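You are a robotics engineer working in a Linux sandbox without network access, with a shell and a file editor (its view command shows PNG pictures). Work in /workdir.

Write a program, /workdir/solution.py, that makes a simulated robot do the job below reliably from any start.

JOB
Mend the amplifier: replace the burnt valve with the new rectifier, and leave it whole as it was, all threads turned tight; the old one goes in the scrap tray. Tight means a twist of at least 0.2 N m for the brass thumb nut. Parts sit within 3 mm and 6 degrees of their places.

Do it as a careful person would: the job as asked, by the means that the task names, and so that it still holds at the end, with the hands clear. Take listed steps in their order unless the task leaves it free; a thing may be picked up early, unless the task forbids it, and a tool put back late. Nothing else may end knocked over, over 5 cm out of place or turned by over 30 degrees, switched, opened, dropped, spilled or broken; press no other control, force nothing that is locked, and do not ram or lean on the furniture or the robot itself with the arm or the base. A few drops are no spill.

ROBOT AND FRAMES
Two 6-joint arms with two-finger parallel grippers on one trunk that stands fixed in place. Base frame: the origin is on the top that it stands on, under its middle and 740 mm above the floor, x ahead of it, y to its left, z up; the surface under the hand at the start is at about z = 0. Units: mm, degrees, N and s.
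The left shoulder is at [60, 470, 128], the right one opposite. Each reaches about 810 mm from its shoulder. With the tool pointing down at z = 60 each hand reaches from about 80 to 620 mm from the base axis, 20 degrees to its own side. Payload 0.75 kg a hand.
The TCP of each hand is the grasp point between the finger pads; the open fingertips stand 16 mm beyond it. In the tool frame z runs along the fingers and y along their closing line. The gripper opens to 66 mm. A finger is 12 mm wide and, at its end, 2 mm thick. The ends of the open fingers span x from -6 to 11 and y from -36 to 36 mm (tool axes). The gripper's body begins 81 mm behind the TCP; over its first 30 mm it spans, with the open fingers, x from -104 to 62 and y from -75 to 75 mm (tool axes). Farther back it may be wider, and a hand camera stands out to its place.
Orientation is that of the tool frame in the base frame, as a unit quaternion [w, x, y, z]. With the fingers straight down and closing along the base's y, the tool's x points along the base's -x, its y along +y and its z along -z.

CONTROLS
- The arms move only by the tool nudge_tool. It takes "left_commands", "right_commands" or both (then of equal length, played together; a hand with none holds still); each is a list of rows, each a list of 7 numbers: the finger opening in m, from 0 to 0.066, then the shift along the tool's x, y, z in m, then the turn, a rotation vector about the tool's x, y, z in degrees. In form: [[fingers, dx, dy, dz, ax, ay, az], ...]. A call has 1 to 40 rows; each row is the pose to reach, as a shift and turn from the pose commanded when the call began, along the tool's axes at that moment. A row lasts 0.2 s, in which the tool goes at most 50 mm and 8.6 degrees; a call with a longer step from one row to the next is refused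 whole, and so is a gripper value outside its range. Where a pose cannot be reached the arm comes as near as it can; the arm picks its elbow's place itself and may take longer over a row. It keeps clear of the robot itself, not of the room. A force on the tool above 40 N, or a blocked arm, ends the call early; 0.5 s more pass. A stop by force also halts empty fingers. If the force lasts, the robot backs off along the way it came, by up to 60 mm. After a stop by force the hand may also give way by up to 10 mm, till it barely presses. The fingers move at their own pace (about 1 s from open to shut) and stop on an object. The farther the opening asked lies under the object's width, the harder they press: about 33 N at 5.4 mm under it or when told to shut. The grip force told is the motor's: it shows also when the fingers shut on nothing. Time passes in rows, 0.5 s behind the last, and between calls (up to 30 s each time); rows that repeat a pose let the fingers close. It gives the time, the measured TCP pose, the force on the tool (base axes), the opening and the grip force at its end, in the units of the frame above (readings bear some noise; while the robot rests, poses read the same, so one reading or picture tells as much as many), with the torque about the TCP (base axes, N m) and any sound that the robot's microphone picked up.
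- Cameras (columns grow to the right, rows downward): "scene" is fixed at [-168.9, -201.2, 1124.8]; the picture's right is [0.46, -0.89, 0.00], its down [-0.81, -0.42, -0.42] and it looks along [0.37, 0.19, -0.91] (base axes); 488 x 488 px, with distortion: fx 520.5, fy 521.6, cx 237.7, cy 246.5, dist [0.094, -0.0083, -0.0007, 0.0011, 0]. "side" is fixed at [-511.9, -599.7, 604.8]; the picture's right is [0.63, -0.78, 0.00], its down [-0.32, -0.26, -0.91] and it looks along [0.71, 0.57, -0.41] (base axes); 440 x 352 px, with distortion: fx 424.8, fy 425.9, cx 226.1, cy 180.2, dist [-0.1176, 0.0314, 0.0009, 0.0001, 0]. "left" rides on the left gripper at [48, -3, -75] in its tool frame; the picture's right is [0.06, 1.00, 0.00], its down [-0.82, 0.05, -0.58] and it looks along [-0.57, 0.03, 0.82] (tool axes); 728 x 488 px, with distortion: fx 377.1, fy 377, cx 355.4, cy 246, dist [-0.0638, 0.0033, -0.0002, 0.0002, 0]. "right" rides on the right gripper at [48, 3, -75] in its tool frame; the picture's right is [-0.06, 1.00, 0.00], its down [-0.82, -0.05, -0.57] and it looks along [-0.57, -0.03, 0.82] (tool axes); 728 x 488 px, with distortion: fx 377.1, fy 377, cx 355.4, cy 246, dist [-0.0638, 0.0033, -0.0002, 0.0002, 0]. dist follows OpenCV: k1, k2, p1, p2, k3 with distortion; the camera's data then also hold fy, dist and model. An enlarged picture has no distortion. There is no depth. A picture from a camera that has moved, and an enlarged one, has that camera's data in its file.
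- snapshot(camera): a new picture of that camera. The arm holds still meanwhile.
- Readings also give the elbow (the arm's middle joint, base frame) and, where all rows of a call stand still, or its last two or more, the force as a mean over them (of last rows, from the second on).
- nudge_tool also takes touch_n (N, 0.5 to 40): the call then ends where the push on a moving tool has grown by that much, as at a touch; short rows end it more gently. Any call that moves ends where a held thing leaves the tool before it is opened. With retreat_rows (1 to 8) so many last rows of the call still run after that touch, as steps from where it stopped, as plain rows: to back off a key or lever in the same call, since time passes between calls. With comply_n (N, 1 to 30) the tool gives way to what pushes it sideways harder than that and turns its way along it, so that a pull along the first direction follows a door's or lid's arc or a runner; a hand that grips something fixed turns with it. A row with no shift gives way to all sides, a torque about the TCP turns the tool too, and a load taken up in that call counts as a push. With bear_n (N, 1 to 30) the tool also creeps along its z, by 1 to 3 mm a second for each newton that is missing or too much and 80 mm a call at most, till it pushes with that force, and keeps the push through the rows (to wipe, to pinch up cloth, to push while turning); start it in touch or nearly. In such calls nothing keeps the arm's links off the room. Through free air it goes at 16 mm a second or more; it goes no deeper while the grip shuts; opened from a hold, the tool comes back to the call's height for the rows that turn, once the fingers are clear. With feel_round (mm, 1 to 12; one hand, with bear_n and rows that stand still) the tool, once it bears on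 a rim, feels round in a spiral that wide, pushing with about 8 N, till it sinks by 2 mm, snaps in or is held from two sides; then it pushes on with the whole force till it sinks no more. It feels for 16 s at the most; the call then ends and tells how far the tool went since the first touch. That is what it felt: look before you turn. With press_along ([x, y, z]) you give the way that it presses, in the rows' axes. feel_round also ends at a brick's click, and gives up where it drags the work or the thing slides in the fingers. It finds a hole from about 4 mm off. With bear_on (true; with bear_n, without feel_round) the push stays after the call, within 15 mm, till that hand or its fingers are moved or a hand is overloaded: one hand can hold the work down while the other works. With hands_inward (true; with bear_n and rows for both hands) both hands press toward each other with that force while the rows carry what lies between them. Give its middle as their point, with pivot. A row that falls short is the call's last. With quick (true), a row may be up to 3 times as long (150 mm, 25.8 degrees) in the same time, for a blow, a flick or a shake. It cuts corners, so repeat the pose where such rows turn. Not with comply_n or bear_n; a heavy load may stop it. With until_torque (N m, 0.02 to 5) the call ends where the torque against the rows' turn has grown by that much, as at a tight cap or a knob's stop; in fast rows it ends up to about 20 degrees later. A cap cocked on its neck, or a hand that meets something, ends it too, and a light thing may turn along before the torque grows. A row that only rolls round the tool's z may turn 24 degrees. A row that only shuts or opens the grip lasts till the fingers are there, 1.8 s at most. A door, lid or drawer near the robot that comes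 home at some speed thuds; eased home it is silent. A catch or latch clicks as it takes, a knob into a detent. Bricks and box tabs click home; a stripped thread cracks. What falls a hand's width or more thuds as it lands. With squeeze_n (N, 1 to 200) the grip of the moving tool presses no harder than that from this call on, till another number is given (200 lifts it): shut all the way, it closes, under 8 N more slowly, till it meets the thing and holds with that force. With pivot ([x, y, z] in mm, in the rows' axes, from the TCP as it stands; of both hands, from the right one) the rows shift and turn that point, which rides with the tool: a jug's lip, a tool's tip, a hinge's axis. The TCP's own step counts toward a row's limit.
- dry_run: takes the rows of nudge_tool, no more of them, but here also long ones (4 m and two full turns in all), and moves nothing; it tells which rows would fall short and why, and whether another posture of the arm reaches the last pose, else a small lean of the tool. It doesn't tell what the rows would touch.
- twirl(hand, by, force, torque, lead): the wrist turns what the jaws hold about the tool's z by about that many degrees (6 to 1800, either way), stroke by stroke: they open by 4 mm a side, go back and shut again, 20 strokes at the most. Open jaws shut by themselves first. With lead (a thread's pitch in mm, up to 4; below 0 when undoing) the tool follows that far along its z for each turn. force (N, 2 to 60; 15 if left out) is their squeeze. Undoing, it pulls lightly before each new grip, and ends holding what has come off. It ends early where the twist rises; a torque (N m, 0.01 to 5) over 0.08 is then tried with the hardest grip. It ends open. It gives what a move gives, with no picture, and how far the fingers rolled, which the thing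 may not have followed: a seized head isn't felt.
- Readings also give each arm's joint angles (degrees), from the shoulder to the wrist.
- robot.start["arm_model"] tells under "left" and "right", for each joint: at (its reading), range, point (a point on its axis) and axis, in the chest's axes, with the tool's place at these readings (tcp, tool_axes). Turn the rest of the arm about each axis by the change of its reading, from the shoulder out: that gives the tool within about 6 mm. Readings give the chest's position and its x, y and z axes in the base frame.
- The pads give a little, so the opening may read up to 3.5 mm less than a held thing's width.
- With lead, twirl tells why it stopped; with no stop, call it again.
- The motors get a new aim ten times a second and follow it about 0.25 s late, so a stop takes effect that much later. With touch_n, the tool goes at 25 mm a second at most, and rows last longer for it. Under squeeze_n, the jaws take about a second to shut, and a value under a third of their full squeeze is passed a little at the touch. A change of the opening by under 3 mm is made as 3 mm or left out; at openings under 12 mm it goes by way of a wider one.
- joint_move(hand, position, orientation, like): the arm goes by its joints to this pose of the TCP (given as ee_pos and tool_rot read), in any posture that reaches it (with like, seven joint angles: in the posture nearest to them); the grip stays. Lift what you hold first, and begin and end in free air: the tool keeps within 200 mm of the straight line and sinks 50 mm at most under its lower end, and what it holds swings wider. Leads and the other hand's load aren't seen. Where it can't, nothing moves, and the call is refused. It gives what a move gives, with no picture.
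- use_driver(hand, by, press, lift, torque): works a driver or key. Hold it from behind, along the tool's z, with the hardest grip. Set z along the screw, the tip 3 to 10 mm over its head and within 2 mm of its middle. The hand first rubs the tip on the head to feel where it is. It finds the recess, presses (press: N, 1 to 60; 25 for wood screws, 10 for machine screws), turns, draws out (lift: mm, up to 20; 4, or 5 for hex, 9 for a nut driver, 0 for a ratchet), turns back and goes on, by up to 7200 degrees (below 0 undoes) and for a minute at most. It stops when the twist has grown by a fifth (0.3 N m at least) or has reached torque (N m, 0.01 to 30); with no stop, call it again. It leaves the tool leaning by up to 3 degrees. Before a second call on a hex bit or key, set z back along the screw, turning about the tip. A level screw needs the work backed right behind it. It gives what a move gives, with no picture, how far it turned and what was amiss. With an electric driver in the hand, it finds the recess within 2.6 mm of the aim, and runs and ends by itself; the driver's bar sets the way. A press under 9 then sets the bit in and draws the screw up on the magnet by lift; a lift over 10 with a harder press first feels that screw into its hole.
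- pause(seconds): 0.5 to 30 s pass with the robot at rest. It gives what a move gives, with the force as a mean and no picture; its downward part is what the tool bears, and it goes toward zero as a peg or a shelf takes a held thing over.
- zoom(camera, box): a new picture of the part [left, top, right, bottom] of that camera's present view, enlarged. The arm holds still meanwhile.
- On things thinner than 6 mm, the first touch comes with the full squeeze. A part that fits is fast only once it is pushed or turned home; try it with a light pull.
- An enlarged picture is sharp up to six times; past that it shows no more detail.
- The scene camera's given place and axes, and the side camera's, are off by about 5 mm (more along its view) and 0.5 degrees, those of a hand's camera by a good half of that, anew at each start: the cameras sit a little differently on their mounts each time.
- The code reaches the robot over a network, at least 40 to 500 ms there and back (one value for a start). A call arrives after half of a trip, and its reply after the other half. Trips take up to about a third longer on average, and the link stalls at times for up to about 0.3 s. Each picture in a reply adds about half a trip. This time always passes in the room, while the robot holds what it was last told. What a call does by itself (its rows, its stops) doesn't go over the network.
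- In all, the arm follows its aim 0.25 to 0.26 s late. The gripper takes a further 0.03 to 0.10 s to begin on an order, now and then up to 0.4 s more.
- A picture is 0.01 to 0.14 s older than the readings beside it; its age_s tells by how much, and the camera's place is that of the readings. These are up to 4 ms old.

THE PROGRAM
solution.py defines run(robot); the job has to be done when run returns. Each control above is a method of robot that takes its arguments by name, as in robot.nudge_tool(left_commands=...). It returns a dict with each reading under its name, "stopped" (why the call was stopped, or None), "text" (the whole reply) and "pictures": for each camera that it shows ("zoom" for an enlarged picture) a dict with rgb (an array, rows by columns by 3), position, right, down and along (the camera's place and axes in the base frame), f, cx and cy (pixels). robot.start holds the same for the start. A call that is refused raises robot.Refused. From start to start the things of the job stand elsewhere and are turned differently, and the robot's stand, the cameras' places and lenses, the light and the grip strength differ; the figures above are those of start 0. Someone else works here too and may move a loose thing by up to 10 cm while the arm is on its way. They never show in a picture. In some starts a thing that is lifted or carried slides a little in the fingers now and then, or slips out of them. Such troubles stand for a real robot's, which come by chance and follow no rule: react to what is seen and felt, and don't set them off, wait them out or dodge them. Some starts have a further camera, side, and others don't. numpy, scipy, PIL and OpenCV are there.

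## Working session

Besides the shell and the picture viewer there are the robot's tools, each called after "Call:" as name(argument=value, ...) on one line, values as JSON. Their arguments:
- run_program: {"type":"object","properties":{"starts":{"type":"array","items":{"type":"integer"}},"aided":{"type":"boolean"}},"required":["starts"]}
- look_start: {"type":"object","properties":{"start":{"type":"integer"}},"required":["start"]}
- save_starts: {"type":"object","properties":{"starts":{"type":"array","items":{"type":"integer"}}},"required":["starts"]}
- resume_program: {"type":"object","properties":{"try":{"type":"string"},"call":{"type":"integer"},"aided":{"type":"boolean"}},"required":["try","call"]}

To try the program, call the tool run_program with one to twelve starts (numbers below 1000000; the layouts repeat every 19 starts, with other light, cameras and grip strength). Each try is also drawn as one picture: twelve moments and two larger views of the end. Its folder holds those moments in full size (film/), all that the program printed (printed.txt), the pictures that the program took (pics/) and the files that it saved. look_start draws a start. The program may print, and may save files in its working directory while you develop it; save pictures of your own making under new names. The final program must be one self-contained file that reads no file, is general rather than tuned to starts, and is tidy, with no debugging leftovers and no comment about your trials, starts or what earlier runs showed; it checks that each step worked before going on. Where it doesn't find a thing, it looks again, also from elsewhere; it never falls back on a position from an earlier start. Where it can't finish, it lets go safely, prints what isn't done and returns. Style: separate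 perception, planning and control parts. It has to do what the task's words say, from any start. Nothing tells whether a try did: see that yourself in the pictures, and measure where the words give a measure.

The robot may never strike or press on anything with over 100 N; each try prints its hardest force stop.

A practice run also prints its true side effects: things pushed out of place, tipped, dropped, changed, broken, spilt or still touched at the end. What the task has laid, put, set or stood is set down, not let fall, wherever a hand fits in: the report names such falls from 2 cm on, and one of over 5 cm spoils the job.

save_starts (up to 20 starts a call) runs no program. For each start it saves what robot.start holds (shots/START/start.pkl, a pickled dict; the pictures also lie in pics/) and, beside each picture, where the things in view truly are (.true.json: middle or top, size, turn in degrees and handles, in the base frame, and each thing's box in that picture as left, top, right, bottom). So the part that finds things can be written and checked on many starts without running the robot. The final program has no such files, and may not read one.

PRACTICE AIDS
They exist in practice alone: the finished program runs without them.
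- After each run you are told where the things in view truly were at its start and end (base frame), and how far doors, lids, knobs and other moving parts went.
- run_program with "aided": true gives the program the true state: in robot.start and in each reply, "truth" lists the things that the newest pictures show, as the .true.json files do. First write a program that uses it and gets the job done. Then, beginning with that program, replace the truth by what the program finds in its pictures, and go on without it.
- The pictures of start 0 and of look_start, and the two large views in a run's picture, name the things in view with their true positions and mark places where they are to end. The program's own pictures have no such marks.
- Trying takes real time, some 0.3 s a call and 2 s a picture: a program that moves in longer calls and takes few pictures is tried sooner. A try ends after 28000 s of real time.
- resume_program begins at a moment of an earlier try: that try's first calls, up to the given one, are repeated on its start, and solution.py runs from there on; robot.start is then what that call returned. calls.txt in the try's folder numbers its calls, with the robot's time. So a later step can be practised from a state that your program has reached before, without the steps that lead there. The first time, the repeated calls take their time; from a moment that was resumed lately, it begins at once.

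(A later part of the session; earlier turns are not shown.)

```bash
cd /workdir; cat src/40_arm* src/50_bench*
```

```text
# ======================================================================================
# Control: one arm
# ======================================================================================

OPEN = 66.0
PLAY = np.array([0.25, 0.42, 0.33, 0.08, 0.03, 0.27])  # how far a moving joint trails its aim
STIFFNESS = np.array([43.0, 265.0, 227.0, 10.4, 37.1, 10.4])  # of each joint, in N m a radian


class Arm:
    """An arm that learns from its camera where its hand truly is, and moves by that.

    The true pose is  base @ forward(q + offsets) @ tool.  A Kalman filter keeps the 18
    numbers of offsets, base and tool.  `aim` is the posture that is commanded at present.
    `load` is the part in the fingers, if any, and `held` its pose in the tool frame.
    """

    def __init__(self, robot, side, start):
        self.robot, self.side = robot, side
        self.end = 1 if side == "left" else -1
        chest = pose(start["chest position"], np.array(start["chest axes"], float).T)
        self.chain = Chain(start["arm_model"][side], chest)
        self.read(start)
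        self.opening = OPEN
        self.rated_mount = inverse(self.read_pose) @ View(start["pictures"][side]).pose
        self.mount = self.rated_mount
        self.bench = np.eye(4)
        self.errors = np.zeros(18)
        self.cov = np.diag(np.array([1.2, 1, 1, 2.5, 2, 2.5, 12, 12, 3, 0.6, 0.6, 2, 1, 1, 1, 0.3, 0.3, 0.3]) ** 2)
        self.aim = self.q.copy()
        self.load = self.held = self.last_view = None
        self.resting = False

    # ---- readings and the true pose

    def read(self, reply):
        w, x, y, z = reply[self.side + "_tool_rot"]
        self.q = np.array(reply[self.side + "_joint angles"], float)[JOINTS]
        self.locate(pose(reply[self.side + "_ee_pos"], Rotation.from_quat([x, y, z, w]).as_matrix()))
        self.force = np.array(reply[self.side + "_force"], float)
        self.torque = np.array(reply[self.side + "_ft_torque"], float)
        self.width = float(reply[self.side + "_grip_width"])
        self.grip_force = float(reply[self.side + "_gripper_force"])
        self.stopped, self.text = reply.get("stopped"), reply.get("text", "")

    def locate(self, read_pose):
        """Refine the joint angles by a reading of the tool's pose."""
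        self.read_pose = read_pose
        T, J = self.chain.motion(self.q)
        weight = np.array([1, 1, 1, 0.5, 0.5, 0.5])
        J, miss = J * weight[:, None], difference(read_pose, T) * weight
        self.q = self.q + np.linalg.solve(J.T @ J + np.eye(6), J.T @ miss)

    def base(self, errors):
        foot = pose(carry(self.chain.chest, self.chain.points[0]))
        return inverse(self.bench) @ foot @ step(errors[6:12]) @ inverse(foot)

    def true_pose(self, q, errors=None):
        errors = self.errors if errors is None else errors
        return self.base(errors) @ self.chain.forward(q + errors[:6]) @ step(errors[12:])

    @property
    def pose(self):
        return self.true_pose(self.q)

    @property
    def place(self):
        return self.pose[:3, 3]

    def joint_places(self, q):
        return carry(self.base(self.errors), self.chain.frames(q + self.errors[:6])[2])

    @property
    def shoulder(self):
        return self.joint_places(self.q)[1]

    def joints_for(self, goal):
        q = self.chain.solve(inverse(self.base(self.errors)) @ goal @ inverse(step(self.errors[12:])))
        return None if q is None else q - self.errors[:6]

    def reach_for(self, goal):
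        q = self.joints_for(goal)
        if q is None:
            raise Trouble(f"the {self.side} arm cannot reach {np.round(goal[:3, 3])}")
        return q

    def outline(self, opening=0.0):
        """Points on the hand and its load, in the tool frame."""
        if self.load is None:
            return hand_points(max(self.width, opening or 0.0))
        return np.vstack([hand_points(self.width), carry(self.held, self.load.points)])

    @property
    def slipped(self):
        return self.load is not None and abs(self.width - self.load.width) > 7

    def heard(self, sound):
        return any(line.startswith("heard") and sound in line for line in self.text.splitlines())

    # ---- the hand camera

    def view(self, picture):
        view = View(picture)
        self.locate(view.pose @ inverse(self.rated_mount))
        view = view.at(self.mount)
        hulls = finger_hulls(max(self.width, 0.0))
        for hull in hulls + ([] if self.load is None else [carry(self.held, self.load.points)]):
            view = view.without(hull, 5 * view.focal[0] / 377)
        return view.at(self.pose @ self.mount)

    def picture(self):
        return self.robot.snapshot(camera=self.side)["pictures"][self.side]

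    def look(self):
        self.last_view = self.view(self.picture())
        return self.last_view

    def look_closely(self, point, radius):
        """An enlarged view of what lies within `radius` of a point."""
        whole = self.last_view.at(self.pose @ self.mount)
        middle = whole.pixels(point)
        half = max(radius * whole.focal[0] / max(whole.depth(point), 20.0), whole.height / 12)
        half = min(half, whole.height / 2) * np.array([whole.width / whole.height, 1])
        middle = np.clip(middle, half, np.array([whole.width, whole.height]) - half)
        box = [int(round(v)) for v in np.r_[middle - half, middle + half]]
        return self.view(self.robot.zoom(camera=self.side, box=box)["pictures"]["zoom"])

    def calibrate_mount(self, pictures):
        """Find how the camera truly sits, from the open fingers in its pictures."""
        views = [View(picture).at(self.mount) for picture in pictures]
        fit = fit_edges(views, finger_model(OPEN + 0.05), lambda x: self.mount @ inverse(self.mount @ step(x)),
                        [2.5, 2.5, 3.5, 0.25, 0.25, 0.25], (28, 20, 14, 8, 5, 3, 2))
        if fit.good(0.6):
            self.mount = self.mount @ step(fit.x)
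        return fit.good(0.6)

    def camera_slopes(self):
        back = inverse(self.pose @ self.mount)
        return np.stack([step_of(back @ self.true_pose(self.q, self.errors + 0.01 * e) @ self.mount) / 0.01
                         for e in np.eye(18)], 1)

    def sight(self, model, view):
        """Correct the hand's pose by how the amplifier looks in a view; tells whether it was seen."""
        drift = np.array([0.02, 0.03, 0.03, 0.06, 0.06, 0.08] + [0.1] * 3 + [0] * 3 + [0.05] * 3 + [0] * 3)
        self.cov = self.cov + np.diag(drift ** 2)
        H, camera = self.camera_slopes(), view.pose
        doubt = H @ self.cov @ H.T
        loose = doubt + np.diag([1.5, 1.5, 1.5, 0.5, 0.5, 0.5]) ** 2

        def place(x):
            return camera @ inverse(camera @ step(x))

        fit = None
        if np.sqrt(np.trace(doubt[3:, 3:])) < 1.5:
            fit = fit_edges([view], model, place, loose, (9, 5, 3, 2))
        if fit is None or not fit.good():
            start = np.r_[0, 0, 0, search_camera_turn(view, model)]
            fit = fit_edges([view], model, place, 4 * loose + np.eye(6), (16, 12, 8, 5, 3, 2), start)
        if not fit.good(count=50):
            return False
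        noise = fit.cov + np.diag([0.1, 0.1, 0.1, 0.03, 0.03, 0.03]) ** 2
        gain = self.cov @ H.T @ np.linalg.inv(doubt + noise)
        before, seen = self.errors.copy(), camera @ step(fit.x)
        for _ in range(3):
            miss = step_of(inverse(self.pose @ self.mount) @ seen)
            self.errors = before + gain @ (miss + H @ (self.errors - before))
        self.cov = self.cov - gain @ H @ self.cov
        return True

    # ---- moves

    def command(self, steps, openings, **options):
        """One call of rows: each a step from the present command, with an opening."""
        rows = [[float(v) for v in np.r_[np.clip(opening, 0, OPEN) / 1000, x[:3] / 1000, x[3:]]]
                for x, opening in zip(np.array(steps, float), openings)]
        try:
            self.read(self.robot.nudge_tool(**{self.side + "_commands": rows}, **options))
        except self.robot.Refused as refusal:
            raise Trouble(f"a move was refused: {refusal}") from refusal
        self.opening, self.resting = openings[-1], False
        aim = self.chain.solve(self.chain.forward(self.aim) @ step(steps[-1]))
        self.aim = self.q.copy() if self.stopped or aim is None else aim
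        if self.slipped:
            raise Trouble(f"the {self.load.name} has slipped out of the fingers")

    def send(self, aims, opening=None):
        """Command the joints through these aims, with as many rows as the row limits ask for."""
        poses = [self.chain.forward(self.aim)]
        for aim in map(self.chain.forward, aims):
            last, d = poses[-1], difference(aim, poses[-1])
            count = int(max(np.linalg.norm(d[:3]) / 48, np.linalg.norm(d[3:]) / 8.3)) + 1
            poses += [blend(last, aim, (i + 1) / count) for i in range(count)]
        for first in range(0, len(poses) - 1, 40):
            steps = [step_of(inverse(poses[first]) @ T) for T in poses[first + 1:first + 41]]
            self.command(steps, [self.opening if opening is None else opening] * len(steps))
            if self.stopped:
                raise Trouble(f"the {self.side} hand was {self.stopped}")

    def route(self, goals, pace, swing):
        """Joint angles, a row apart, along straight lines through the goals."""
        q, now, path = self.q, self.pose, []
        for goal in goals:
            d = difference(goal, now)
            count = int(np.ceil(max(np.linalg.norm(d[:3]) / pace, np.linalg.norm(d[3:]) / swing, 1e-3)))
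            for i in range(count):
                q, before = self.reach_for(blend(now, goal, (i + 1) / count)), q
                if self.chain.room(q) < min(-3, self.chain.room(before)) or abs(q - before).max() > 40:
                    raise Trouble(f"the {self.side} arm cannot go straight to {np.round(goal[:3, 3])}")
                path.append(q)
            now = goal
        return path

    def lead(self, path):
        """Aims that lead each joint by its play, so that the hand keeps to the path."""
        aims, lag, q = [], self.aim - self.q, self.q
        for goal in path:
            lag = np.where(abs(goal - q) > 0.025, np.sign(goal - q) * PLAY, lag)
            aims.append(goal + lag)
            q = goal
        return aims, lag

    def follow(self, path, opening=None):
        """Run along a path of joint angles."""
        for first in range(0, len(path), 18):
            aims, meant = self.lead(path[first:first + 18])
            self.send(aims, opening)
            lag = self.aim - self.q
            self.aim = self.q + np.where(abs(lag - meant) < PLAY, 0.5 * (lag + meant), meant)

    def move(self, *goals, pace=15.0, swing=7.0, opening=None):
        self.follow(self.route(goals, pace, swing), opening)

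    def settle(self, goal, tip=(0, 0, 0), within=0.3, twist=0.5):
        """Close in on a pose; `tip` (tool frame) is the point that has to come over its place.

        The big joints stick and slip, so the last millimetres are left to the wrist.
        """
        for _ in range(3):
            d = difference(goal, self.pose)
            if np.linalg.norm(d[:2]) < 2.5 and abs(d[2]) < 2 and np.linalg.norm(d[3:5]) < 1:
                break
            self.move(goal, pace=6.0, swing=3.0)

        def miss(q):
            T = self.true_pose(q)
            return np.r_[(carry(goal, tip) - carry(T, tip))[:2], difference(goal, T)[5]]

        for _ in range(6):
            left = miss(self.q)
            if np.linalg.norm(left[:2]) < within and abs(left[2]) < twist:
                break
            slopes = np.stack([(left - miss(self.q + 0.01 * e)) / 0.01 for e in np.eye(6)[3:]], 1)
            change = np.r_[0, 0, 0, np.linalg.solve(slopes.T @ slopes + 0.01 * np.eye(3), slopes.T @ left)]
            change[5] *= abs(change[5]) > 0.6 * twist
            self.follow([self.q + 0.85 * change] * 2)
        return float(np.linalg.norm(miss(self.q)[:2]))

    def touch_down(self, goal, start, depth, expected=2.0):
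        """Lower the hand by small steps until it bears on something; gives its height above the goal.

        Friction shows as force, so above the `expected` height only a clear halt counts.
        """
        self.move(shifted(goal, start * EZ), pace=4.0)
        free = max(self.force[2], 0.0)
        for z in np.arange(start - 2, -depth, -2.0):
            self.send(self.lead([self.reach_for(shifted(goal, z * EZ))])[0])
            height = self.place[2] - goal[2, 3]
            if height - z > 6 or (height < expected and height - z > 1.5 and self.force[2] - free > 4):
                break
        return self.place[2] - goal[2, 3]

    def strain(self, goal, force, straight=0.0):
        """Aim past a pose by as much as makes the soft joints give this upward force there.

        With `straight` near 1 the force is less pure, but the hand springs straight up if it comes free.
        """
        q = self.reach_for(goal)
        torques = np.degrees(self.chain.motion(q)[1][2]) * force / 1000
        pure = q + np.degrees(torques / STIFFNESS)
        upright = self.joints_for(shifted(goal, (self.true_pose(pure)[2, 3] - goal[2, 3]) * EZ))
        self.send([pure if upright is None else pure + straight * (upright - pure)] * 2)

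    def tug(self, by):
        """Try to lift the hand; gives how far it has risen."""
        before = self.place[2]
        self.send(self.lead(self.route([shifted(self.pose, by * EZ)], 5.0, 3.0))[0])
        return self.place[2] - before

    def relax(self):
        """Take the strain off the joints, so that the hand does not spring when it lets go."""
        self.send([self.q] * 2)

    def grip(self, opening, squeeze=200):
        self.command(np.zeros((2, 6)), [opening] * 2, squeeze_n=squeeze)

    def roll(self, rows, **options):
        """Turn about the fingers' axis; each row is an opening and an angle, clockwise from above."""
        self.command([(0, 0, 0, 0, 0, angle) for _, angle in rows], [opening for opening, _ in rows], **options)


# ======================================================================================
# Control: skills that all steps share
# ======================================================================================

REST = (230.0, 440.0, 350.0)  # where the left hand waits, in the base frame; the right one is opposite


class Workbench:
    """Both arms and what they know of the bench."""

    def __init__(self, robot):
        self.robot = robot
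        self.left, self.right = self.arms = [Arm(robot, side, robot.start) for side in ("left", "right")]
        self.amplifier, self.room, self.mat = Amplifier(), Room(), Mat()
        self.searches = 0

    def other(self, arm):
        return self.right if arm is self.left else self.left

    def note(self, part, T):
        part.pose, part.lost = T, False
        self.room.put(part.name, T, part.boxes, part.radius)

    # ---- getting about

    def travel(self, arm, goal, opening=None):
        other = self.other(arm)
        if not other.resting:
            self.room.put("other hand", other.pose, [((-104, -75, -200), (62, 75, 16))])
        way = find_way(arm, goal, self.room, arm.outline(opening))
        self.room.take("other hand")
        arm.follow(needed(way, f"clear way for the {arm.side} arm"), opening)

    def rest(self, arm):
        if not arm.resting:
            self.travel(arm, inverse(arm.bench) @ hand_pose(np.multiply(REST, (1, arm.end, 1)), 0))
            arm.resting = True

    def alone(self, arm):
        """Send the other arm out of this one's way."""
        self.rest(self.other(arm))
        return arm

    # ---- looking

    def sight(self, arm, must=False):
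        """A new view; where the amplifier shows in it, the hand's pose is corrected by that."""
        view, other = arm.look(), self.other(arm)
        clear = view if other.load is None else view.without(carry(other.pose @ other.held, other.load.points))
        if not arm.sight(self.amplifier, clear) and must:
            raise Trouble(f"the {arm.side} camera does not make out the amplifier")
        return view.at(arm.pose @ arm.mount)

    def look_at(self, arm, point, distance, facing=None, must=False):
        goal = needed(look_pose(arm, self.room, point, distance, facing), "place to look from")
        self.travel(arm, goal, OPEN if arm.load is None else None)
        return self.sight(arm, must)

    def spot(self, part, view):
        """Bring a part's pose up to date by a view; False if the view does not show it."""
        T = part.find(view)
        if T is not None:
            self.note(part, T)
        part.lost = T is None
        return T is not None

    def search(self, arm, part, middle=None):
        """Look for a part, first where it was last and then ever farther around."""
        spots = grid_points(part.middle if middle is None else middle, 420, 60.0)
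        spots[:, 2] = [ground(spot) + 10 for spot in spots]
        swing, self.searches = (0, 50, -50)[self.searches % 3], self.searches + 1
        looks = 0
        while len(spots) and looks < 14:
            done = np.arange(len(spots)) == 0
            with contextlib.suppress(Trouble):
                view = self.look_at(arm, spots[0], 330, bearing(spots[0] - arm.shoulder) + swing)
                self.mat.add(view)
                if self.spot(part, view):
                    self.searches = 0
                    return
                shown = view.shows(spots[:, None] + disc_points(40)).all(1) & (view.depth(spots) < 500)
                done |= shown & ~behind(spots, view.eye, self.amplifier(view.eye)[1])
                looks += 1
            spots = spots[~done]
        raise Trouble(f"the {part.name} is nowhere to be seen")

    def check_hold(self, arm, view, closely=None):
        """Find how the part sits in the fingers now; `closely` is a point of it to enlarge."""
        part, hand, spread = arm.load, arm.pose, [4, 1, 4, 1.5, 8, 1.5]
        slides = [np.zeros(6)] + [sign * size * np.eye(6)[axis] for sign in (-1, 1)
                                  for axis, size in ((0, 6), (2, 7), (4, 12))]

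        def fitted(view, start, reaches):
            return fit_edges([view.unmasked()], part.model, lambda x: hand @ step(x) @ arm.held, spread, reaches, start)

        fits = [fitted(view, slide, (20, 12, 8, 5, 3, 2)) for slide in slides]
        fit = max(fits, key=lambda f: f.support + 0.05 * (f is fits[0]))
        if not fit.good(0.4):
            return False
        arm.held = step(fit.x) @ arm.held
        if closely is not None:
            fit = fitted(arm.look_closely(carry(hand @ arm.held, closely[0]), closely[1]), None, (12, 8, 5, 4))
            if fit.good(0.4):
                arm.held = step(fit.x) @ arm.held
        return True

    # ---- taking and setting down

    def approach(self, arm, part, plan, back):
        """Bring the open hand before a part and see it there; gives the hand's pose for the grip.

        `plan` gives a grip and an opening for the part's pose.  It is asked anew if the part has moved.
        """
        for _ in range(4):
            just_seen = part.lost
            if part.lost:
                self.search(arm, part)
            before, (grip, opening) = part.pose, plan()
            self.travel(arm, backed(grip, back), opening)
            if self.spot(part, self.sight(arm)) or just_seen:
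                part.lost = False
                moved = part.pose @ inverse(before) @ grip
                if np.linalg.norm(difference(moved, grip)) < 14:
                    return moved
        raise Trouble(f"the {part.name} does not stay where it was seen")

    def close_in(self, arm, grip, back, within=0.8):
        arm.settle(backed(grip, back), within=within)
        arm.move(grip, pace=6.0)

    def grasp(self, arm, part, gently=False):
        held = inverse(arm.pose) @ part.pose
        if gently:
            arm.grip(0, 8)
        arm.grip(0)
        if abs(arm.width - part.width) > 5:
            part.lost = True
            raise Trouble(f"the fingers have missed the {part.name}")
        arm.load, arm.held = part, shifted(held, -carry(held, part.points.mean(0))[1] * EY)
        self.room.take(part.name)

    def let_go(self, arm, opening, T=None):
        """Open the fingers without a jerk; T is the part's pose, if it is not the one it was held in."""
        part = arm.load
        arm.relax()
        arm.grip(0, 3)
        self.note(part, arm.pose @ arm.held if T is None else T)
        arm.load = None
        arm.grip(min(part.width + 8, opening))
        if opening > arm.opening + 3:
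            arm.grip(opening)

    def set_down(self, arm, place, opening, back):
        """Stand the held part on the mat, draw the hand back and see that the part is there."""
        part = arm.load
        self.travel(arm, shifted(place @ inverse(arm.held), 28 * EZ))
        self.check_hold(arm, self.sight(arm))
        goal = place @ inverse(arm.held)
        arm.settle(shifted(goal, 12 * EZ), within=2.0, twist=3.0)
        if arm.touch_down(goal, 6, 10) > 7:
            self.room.put(f"something at {np.round(place[:2, 3])}", pose(place[:3, 3] * [1, 1, 0]), [STAND])
            raise Trouble(f"something lies where the {part.name} was to go")
        self.let_go(arm, opening, shifted(place, (arm.place - goal[:3, 3]) * [1, 1, 0]))
        arm.move(backed(arm.pose, back), pace=12.0)
        if not self.spot(part, self.sight(arm)):
            self.search(arm, part)

    def lay_down(self, arm, places, tray=None):
        """Lay the held valve on its side, at one of the places: on the mat, or in a tray."""
        def plan():
            return needed(laying_way(arm, self.room, places, 0.0 if tray is None else TRAY_FLOOR), "way to lay it down")

        self.travel(arm, shifted(plan()[0][0], 40 * EZ))
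        view = self.sight(arm)
        if tray is not None and not tray.stays(view):
            tray.lost = True
            raise Trouble(f"the {tray.name} has been moved")
        self.check_hold(arm, view)
        way, valve = plan()
        self.travel(arm, shifted(way[0], 15 * EZ))
        arm.move(shifted(way[0], 2 * EZ), pace=5.0)
        arm.grip(0, 8)
        arm.send(arm.lead(arm.route(way + [way[-1]], 4.0, 3.0))[0])
        self.let_go(arm, 44, valve)
        arm.move(shifted(arm.pose, 70 * EZ))

    # ---- mishaps

    def recover(self):
        """See what the hands still hold, and lift them off whatever they touch."""
        reply = self.robot.pause(seconds=1.0)
        for arm in self.arms:
            arm.read(reply)
            if arm.resting:
                continue
            if arm.slipped:
                arm.load.pose, arm.load.lost = arm.pose @ arm.held, True
                arm.load = None
            with contextlib.suppress(Trouble):
                arm.relax()
                arm.grip(min(max(arm.width, 24) + 10, OPEN) if arm.load is None else 0)
                arm.move(shifted(arm.pose, 35 * EZ), pace=8.0)

    def persist(self, action, tries=5):
        """Do a step, and take it up again after a mishap."""
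        for left in reversed(range(tries)):
            try:
                return action()
            except Trouble:
                self.recover()
                if not left:
                    raise
```

```bash
cd /workdir; sed -n 1,290p src/60_job*
```

```text
# ======================================================================================
# Control: the repair
# ======================================================================================

SHUT, LOOSE = 19.0, 31.0  # openings for the strokes on a nut
STROKE, STROKE_LEAD = 30.0, 0.079  # a stroke's angle, and how far it moves the nut along its thread
TIGHT = 0.33


def stroke(way, shut=SHUT):
    """The rows of one stroke on a nut: clockwise for way 1, back for -1."""
    half, whole = way * STROKE / 2, way * STROKE
    return [(shut, 0), (shut, half), (shut, whole), (shut, whole), (LOOSE, whole), (LOOSE, half), (LOOSE, 0)]


class Repair(Workbench):
    """The steps of the job.  Each can be called again after a mishap, and goes on from where it got to."""

    def __init__(self, robot):
        super().__init__(robot)
        self.nuts = {1: Nut("left thumb nut"), -1: Nut("right thumb nut")}
        self.nuts[1].twin, self.nuts[-1].twin = self.nuts[-1], self.nuts[1]
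        self.cage, self.burnt, self.rectifier = Cage(), Valve("burnt valve", True), Valve("rectifier", False)
        self.tray, self.stand = Box("scrap tray", TRAY, [RED], TRAY_WALLS), Box("stand", STAND, [WOOD, BROWN])
        self.socket = None

    def steps(self):
        return [("find the amplifier", self.find_bench),
                ("look over the bench", self.survey),
                ("take the left thumb nut off", lambda: self.take_nut_off(self.left)),
                ("take the right thumb nut off", lambda: self.take_nut_off(self.right)),
                ("take the cage off", self.take_cage_off),
                ("put the burnt valve in the scrap tray", self.scrap_burnt_valve),
                ("put the new rectifier in", self.put_rectifier_in),
                ("put the cage back", self.put_cage_on),
                ("screw the right thumb nut tight", lambda: self.put_nut_on(self.right)),
                ("screw the left thumb nut tight", lambda: self.put_nut_on(self.left))]

    # ---- the first look round

    def find_bench(self):
        place_robot(self.room, self.arms)
        self.room.put("unseen", np.eye(4), [((100, -600, 0), (600, 700, 265))])
        for arm in self.arms:
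            self.rest(arm)
        fixed = [name for name in ("scene", "side") if name in self.robot.start["pictures"]]
        bench = find_amplifier([View(self.robot.start["pictures"][name]) for name in fixed])
        if bench is None:
            bench = find_amplifier([View(self.robot.snapshot(camera=name)["pictures"][name]) for name in fixed])
        for arm in self.arms:
            arm.bench = needed(bench, "amplifier")
        place_robot(self.room, self.arms)
        self.room.put("unseen", np.eye(4), [((150, -700, 0), (400, 700, 280)), ((-60, -400, 0), (150, 400, 160))])
        self.room.put("chassis", np.eye(4), [CHASSIS, CAPACITOR] + CORES + BELLS + SOCKETS)
        self.note(self.cage, np.eye(4))
        self.note_valves()
        for end, nut in self.nuts.items():
            self.note(nut, on_stud(end, NUT_SEAT_Z))
            self.room.put(f"stud {end}", on_stud(end, 0), [((0, 0, DECK_Z), (0, 0, STUD_TOP))], 3)

    def note_valves(self):
        self.room.put("valves", np.eye(4), [carry(seated_valve(socket), self.burnt.boxes[0])
                                            for socket in self.amplifier.valves], BASE_RADIUS)

    def calibrate(self, arm):
        """Learn how the hand's camera sits and where the hand truly is, by two looks at the amplifier."""
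        self.travel(arm, needed(look_pose(arm, self.room, (30, 60 * arm.end, 60), 330), "place to look from"), OPEN)
        if not arm.calibrate_mount([self.robot.start["pictures"][arm.side], arm.picture()]):
            raise Trouble(f"the {arm.side} camera does not make out its fingers")
        return self.sight(arm, True)

    def survey(self):
        right = self.alone(self.right)
        views = [self.calibrate(right), self.look_at(right, (100, -280, 0), 380, 20),
                 self.look_at(right, (-120, -200, 0), 380)]
        self.gather(views, [self.tray])
        left = self.alone(self.left)
        views = [self.calibrate(left), self.look_at(left, (-100, 130, 0), 380),
                 self.look_at(left, (-40, 300, 0), 380, -90), self.look_at(left, (120, 230, 0), 380, -20)]
        self.gather(views, [self.stand, self.rectifier])
        place_robot(self.room, self.arms)
        leaflet = find_leaflet(views[-1])
        self.room.put("unseen", np.eye(4), [((280, -900, 0), (600, 900, 110))])
        self.room.put("leaflet", pose((140, 250, 0)) @ LEAFLET_LEAN if leaflet is None else leaflet, [LEAFLET])
        for arm, part in ((self.left, self.rectifier), (self.right, self.tray)):
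            if part.lost:
                self.search(self.alone(arm), part, (50, 250 * arm.end, 0))

    def gather(self, views, parts):
        for view in views:
            self.mat.add(view)
        for part in parts:
            any(self.spot(part, view) for view in reversed(views))

    # ---- the thumb nuts

    def nut_height(self, arm, nut):
        """How high the nut sits on its stud; the hand has to be over it."""
        self.sight(arm, True)
        view = arm.look_closely(nut.pose[:3, 3] + NUT_HEIGHT * EZ, 22)
        T, fit = refit([view], nut_model, nut.pose, [1.5, 1.5, 4, 0, 0, 0], 30, 5)
        if not fit.good(0.4) or np.linalg.norm(T[:2, 3] - on_stud(arm.end, 0)[:2, 3]) > 5:
            nut.lost = True
            raise Trouble(f"the {nut.name} is not on its stud")
        self.note(nut, on_stud(arm.end, T[2, 3]))
        return T[2, 3]

    def reach_nut(self, arm, nut, swing):
        """Put the open fingers round the nut on its stud; gives the nut's height."""
        self.travel(arm, stud_grip(arm.end, 95, 0), 44)
        self.sight(arm, True)
        arm.move(stud_grip(arm.end, 76, swing))
        z = np.clip(self.nut_height(arm, nut), NUT_SEAT_Z, STUD_TOP)
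        arm.grip(36)
        self.close_in(arm, stud_grip(arm.end, z, swing), 16)
        return z

    def line_up(self, arm, goal):
        d = difference(goal, arm.pose)
        if np.linalg.norm(d[:2]) > 1.8 or abs(d[2]) > 2.5 or abs(d[5]) > 3:
            arm.settle(goal, within=1.0, twist=2.0)

    def unscrew(self, arm, nut):
        z = self.reach_nut(arm, nut, -STROKE / 2)
        for batch in range(26):
            self.line_up(arm, stud_grip(arm.end, min(z, THREAD_TOP), -STROKE / 2))
            if z > THREAD_TOP + 0.1 and self.lift_nut(arm, nut):
                return
            arm.roll(stroke(-1, SHUT if batch else 0) * 5)
            z += 5 * STROKE_LEAD
        raise Trouble(f"the {nut.name} does not come off")

    def lift_nut(self, arm, nut):
        """Lift the nut off its stud; False if the thread still holds it."""
        nut.pose = on_stud(arm.end, THREAD_TOP)
        self.grasp(arm, nut)
        if arm.tug(14) < 7:
            self.let_go(arm, LOOSE, nut.pose)
            return False
        self.amplifier.nuts.pop(arm.end, None)
        arm.move(shifted(arm.pose, 20 * EZ))
        return True

    def take_nut(self, arm, nut):
        grip = self.approach(arm, nut, lambda: (needed(nut_grip(arm, self.room, nut), "grip for the nut"), 44), 55)
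        arm.move(backed(grip, 20), opening=40)
        self.close_in(arm, grip, 18)
        self.grasp(arm, nut)
        arm.move(shifted(arm.pose, 30 * EZ), pace=10.0)

    def take_nut_off(self, arm):
        nut = self.nuts[self.alone(arm).end]
        if arm.load is None and nut.lost:
            self.search(arm, nut)
            if not ground(nut.middle):
                self.amplifier.nuts.pop(arm.end, None)
                return
        if arm.load is None:
            self.unscrew(arm, nut) if self.at_stud(arm, nut) else self.take_nut(arm, nut)
        self.amplifier.nuts.pop(arm.end, None)
        place = nut_place(arm, self.room, self.mat, [self.rectifier.middle, self.tray.middle])
        self.set_down(arm, needed(place, "place for the nut"), 44, 55)

    @staticmethod
    def at_stud(arm, nut):
        return np.linalg.norm(nut.pose[:2, 3] - on_stud(arm.end, 0)[:2, 3]) < 6

    def start_nut(self, arm, nut):
        """Set the held nut on its stud and give it a first stroke."""
        def over(z):
            T = stud_grip(arm.end, z, STROKE / 2) @ arm.held
            return pose(on_stud(arm.end, z)[:3, 3], level(T)[:3, :3]) @ inverse(arm.held)

        self.travel(arm, over(88))
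        self.check_hold(arm, self.sight(arm, True), (NUT_HEIGHT * EZ, 22))
        if angle_between(arm.held[:3, 2], -EZ) < 4:
            arm.held = pose(arm.held[:3, 3], hand_pose((0, 0, 0), 0)[:3, :3].T)
        arm.move(over(69), pace=6.0)
        self.sight(arm, True)
        for dx, dy in ((0, 0), (1.2, 0), (0, 1.2), (-1.2, 0), (0, -1.2)):
            arm.settle(shifted(over(67), (dx, dy, 0)), arm.held[:3, 3], twist=2.0)
            if arm.touch_down(shifted(over(THREAD_TOP), (dx, dy, 0)), 4.5, 6, 1.5) < 1.8:
                break
            arm.relax()
            arm.move(over(68), pace=4.0)
        self.let_go(arm, LOOSE, on_stud(arm.end, THREAD_TOP))
        self.amplifier.nuts[arm.end] = THREAD_TOP

    def screw_down(self, arm, nut):
        """Run the nut down its thread by quick strokes, until it is nearly home."""
        self.line_up(arm, stud_grip(arm.end, nut.pose[2, 3], STROKE / 2))
        z = self.nut_height(arm, nut)
        for _ in range(8):
            batches = int(min((z - NUT_SEAT_Z - 0.5) / (5 * STROKE_LEAD), 5))
            if batches < 1:
                return
            for batch in range(batches):
                self.line_up(arm, stud_grip(arm.end, min(z, THREAD_TOP) - 5 * STROKE_LEAD * batch, STROKE / 2))
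                arm.roll(stroke(1) * 5, until_torque=0.25)
                if arm.stopped:
                    arm.grip(LOOSE)
                    break
            self.line_up(arm, stud_grip(arm.end, z - 5 * STROKE_LEAD * batches, STROKE / 2))
            before, z = z, self.nut_height(arm, nut)
            if before - z < 0.7 and z > THREAD_TOP - 1 and self.lift_nut(arm, nut):
                raise Trouble(f"the thread has not taken the {nut.name}")

    def wrench(self, arm, opening, pace, torque):
        """One slow clockwise stroke; True if it has met that twist."""
        self.line_up(arm, stud_grip(arm.end, NUT_SEAT_Z + 0.5, STROKE / 2))
        arm.roll([(opening, 0)] * 2)
        arm.roll([(opening, a) for a in np.r_[np.arange(pace, STROKE + 0.1, pace), STROKE]], until_torque=torque)
        met = bool(arm.stopped) and "torque" in arm.stopped
        arm.relax() if met else None
        arm.roll([(LOOSE, 0)] * 2)
        back = bearing(-stud_grip(arm.end, 0, STROKE / 2)[:3, 0]) - bearing(-arm.pose[:3, 0])
        arm.roll([(LOOSE, -wrap(back) / 2), (LOOSE, -wrap(back))])
        return met

    def tighten(self, arm, nut):
        """Turn the nut until it meets the flange, then tight; the fingers may slip before they reach TIGHT."""
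        for _ in range(30):
            if self.wrench(arm, SHUT, 7.5, 0.15) and self.nut_height(arm, nut) < NUT_SEAT_Z + 1.5:
                if any(self.wrench(arm, 0, 2.5, torque) for torque in (TIGHT, TIGHT, TIGHT, 0.27, 0.24)):
                    return
        raise Trouble(f"the {nut.name} does not come tight")

    def put_nut_on(self, arm):
        nut = self.nuts[self.alone(arm).end]
        if arm.load is None and nut.lost:
            self.search(arm, nut)
        if arm.load is None and self.at_stud(arm, nut):
            self.amplifier.nuts[arm.end] = self.reach_nut(arm, nut, STROKE / 2)
        else:
            self.amplifier.nuts.pop(arm.end, None)
            if arm.load is None:
                self.take_nut(arm, nut)
            self.start_nut(arm, nut)
        self.screw_down(arm, nut)
        self.tighten(arm, nut)
        self.amplifier.nuts[arm.end] = NUT_SEAT_Z
        arm.grip(40)
        arm.move(shifted(arm.pose, 35 * EZ), pace=10.0)

    # ---- the cage

    def take_cage(self):
        arm, cage = self.right, self.cage
        if cage.lost or not self.spot(cage, self.look_at(arm, cage.middle, 280, 90 + bearing(cage.pose[:3, 0]))):
            self.search(arm, cage)
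        grip = self.approach(arm, cage, lambda: (
            cage.pose @ needed(cage_grip(arm, self.room, cage), "grip for the cage"), OPEN), 45)
        self.close_in(arm, grip, 36, 0.6)
        arm.settle(grip, within=0.8)
        self.grasp(arm, cage)
        self.amplifier.cage = None

    def lift_cage(self):
        """Lift the held cage straight up: off the valves, or off the mat."""
        arm = self.right
        now = arm.pose @ arm.held
        if np.linalg.norm(now[:2, 3]) < 40 and now[2, 3] < CAGE_LIFT - 5:
            arm.move(shifted(arm.pose, 18 * EZ), pace=4.0)
            arm.move(shifted(inverse(arm.held), (now[0, 3], now[1, 3], CAGE_LIFT)), pace=10.0)
        elif now[2, 3] < 20 - DECK_Z:
            arm.move(shifted(arm.pose, 30 * EZ), pace=10.0)

    def take_cage_off(self):
        arm, cage = self.alone(self.right), self.cage
        if arm.load is None and cage.lost:
            self.search(arm, cage)
        if arm.load is None:
            if np.linalg.norm(cage.middle[:2]) > 120 and not ground(cage.middle):
                return
            self.take_cage()
        self.lift_cage()
        self.set_down(arm, needed(cage_place(arm, self.room, self.mat), "place for the cage"), OPEN, 50)

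    def watch_cage(self):
        """Let the left camera tell where the held cage truly is; gives how far off it was thought to be."""
        left, right = self.left, self.right
        guess = right.pose @ right.held
        whole = self.sight(left, True)
        T, _ = refit([whole], cage_model, guess, [5, 5, 4, 3, 1.5, 1.5], 20)
        close = left.look_closely(carry(T, (0, STUD_Y - 10, DECK_Z)), 45)
        T, fit = refit([whole, close], cage_model, T, [2, 2, 1.5, 1, 0.5, 0.5], 12)
        if not fit.good(0.5, 100):
            raise Trouble("the left camera does not make out the cage")
```

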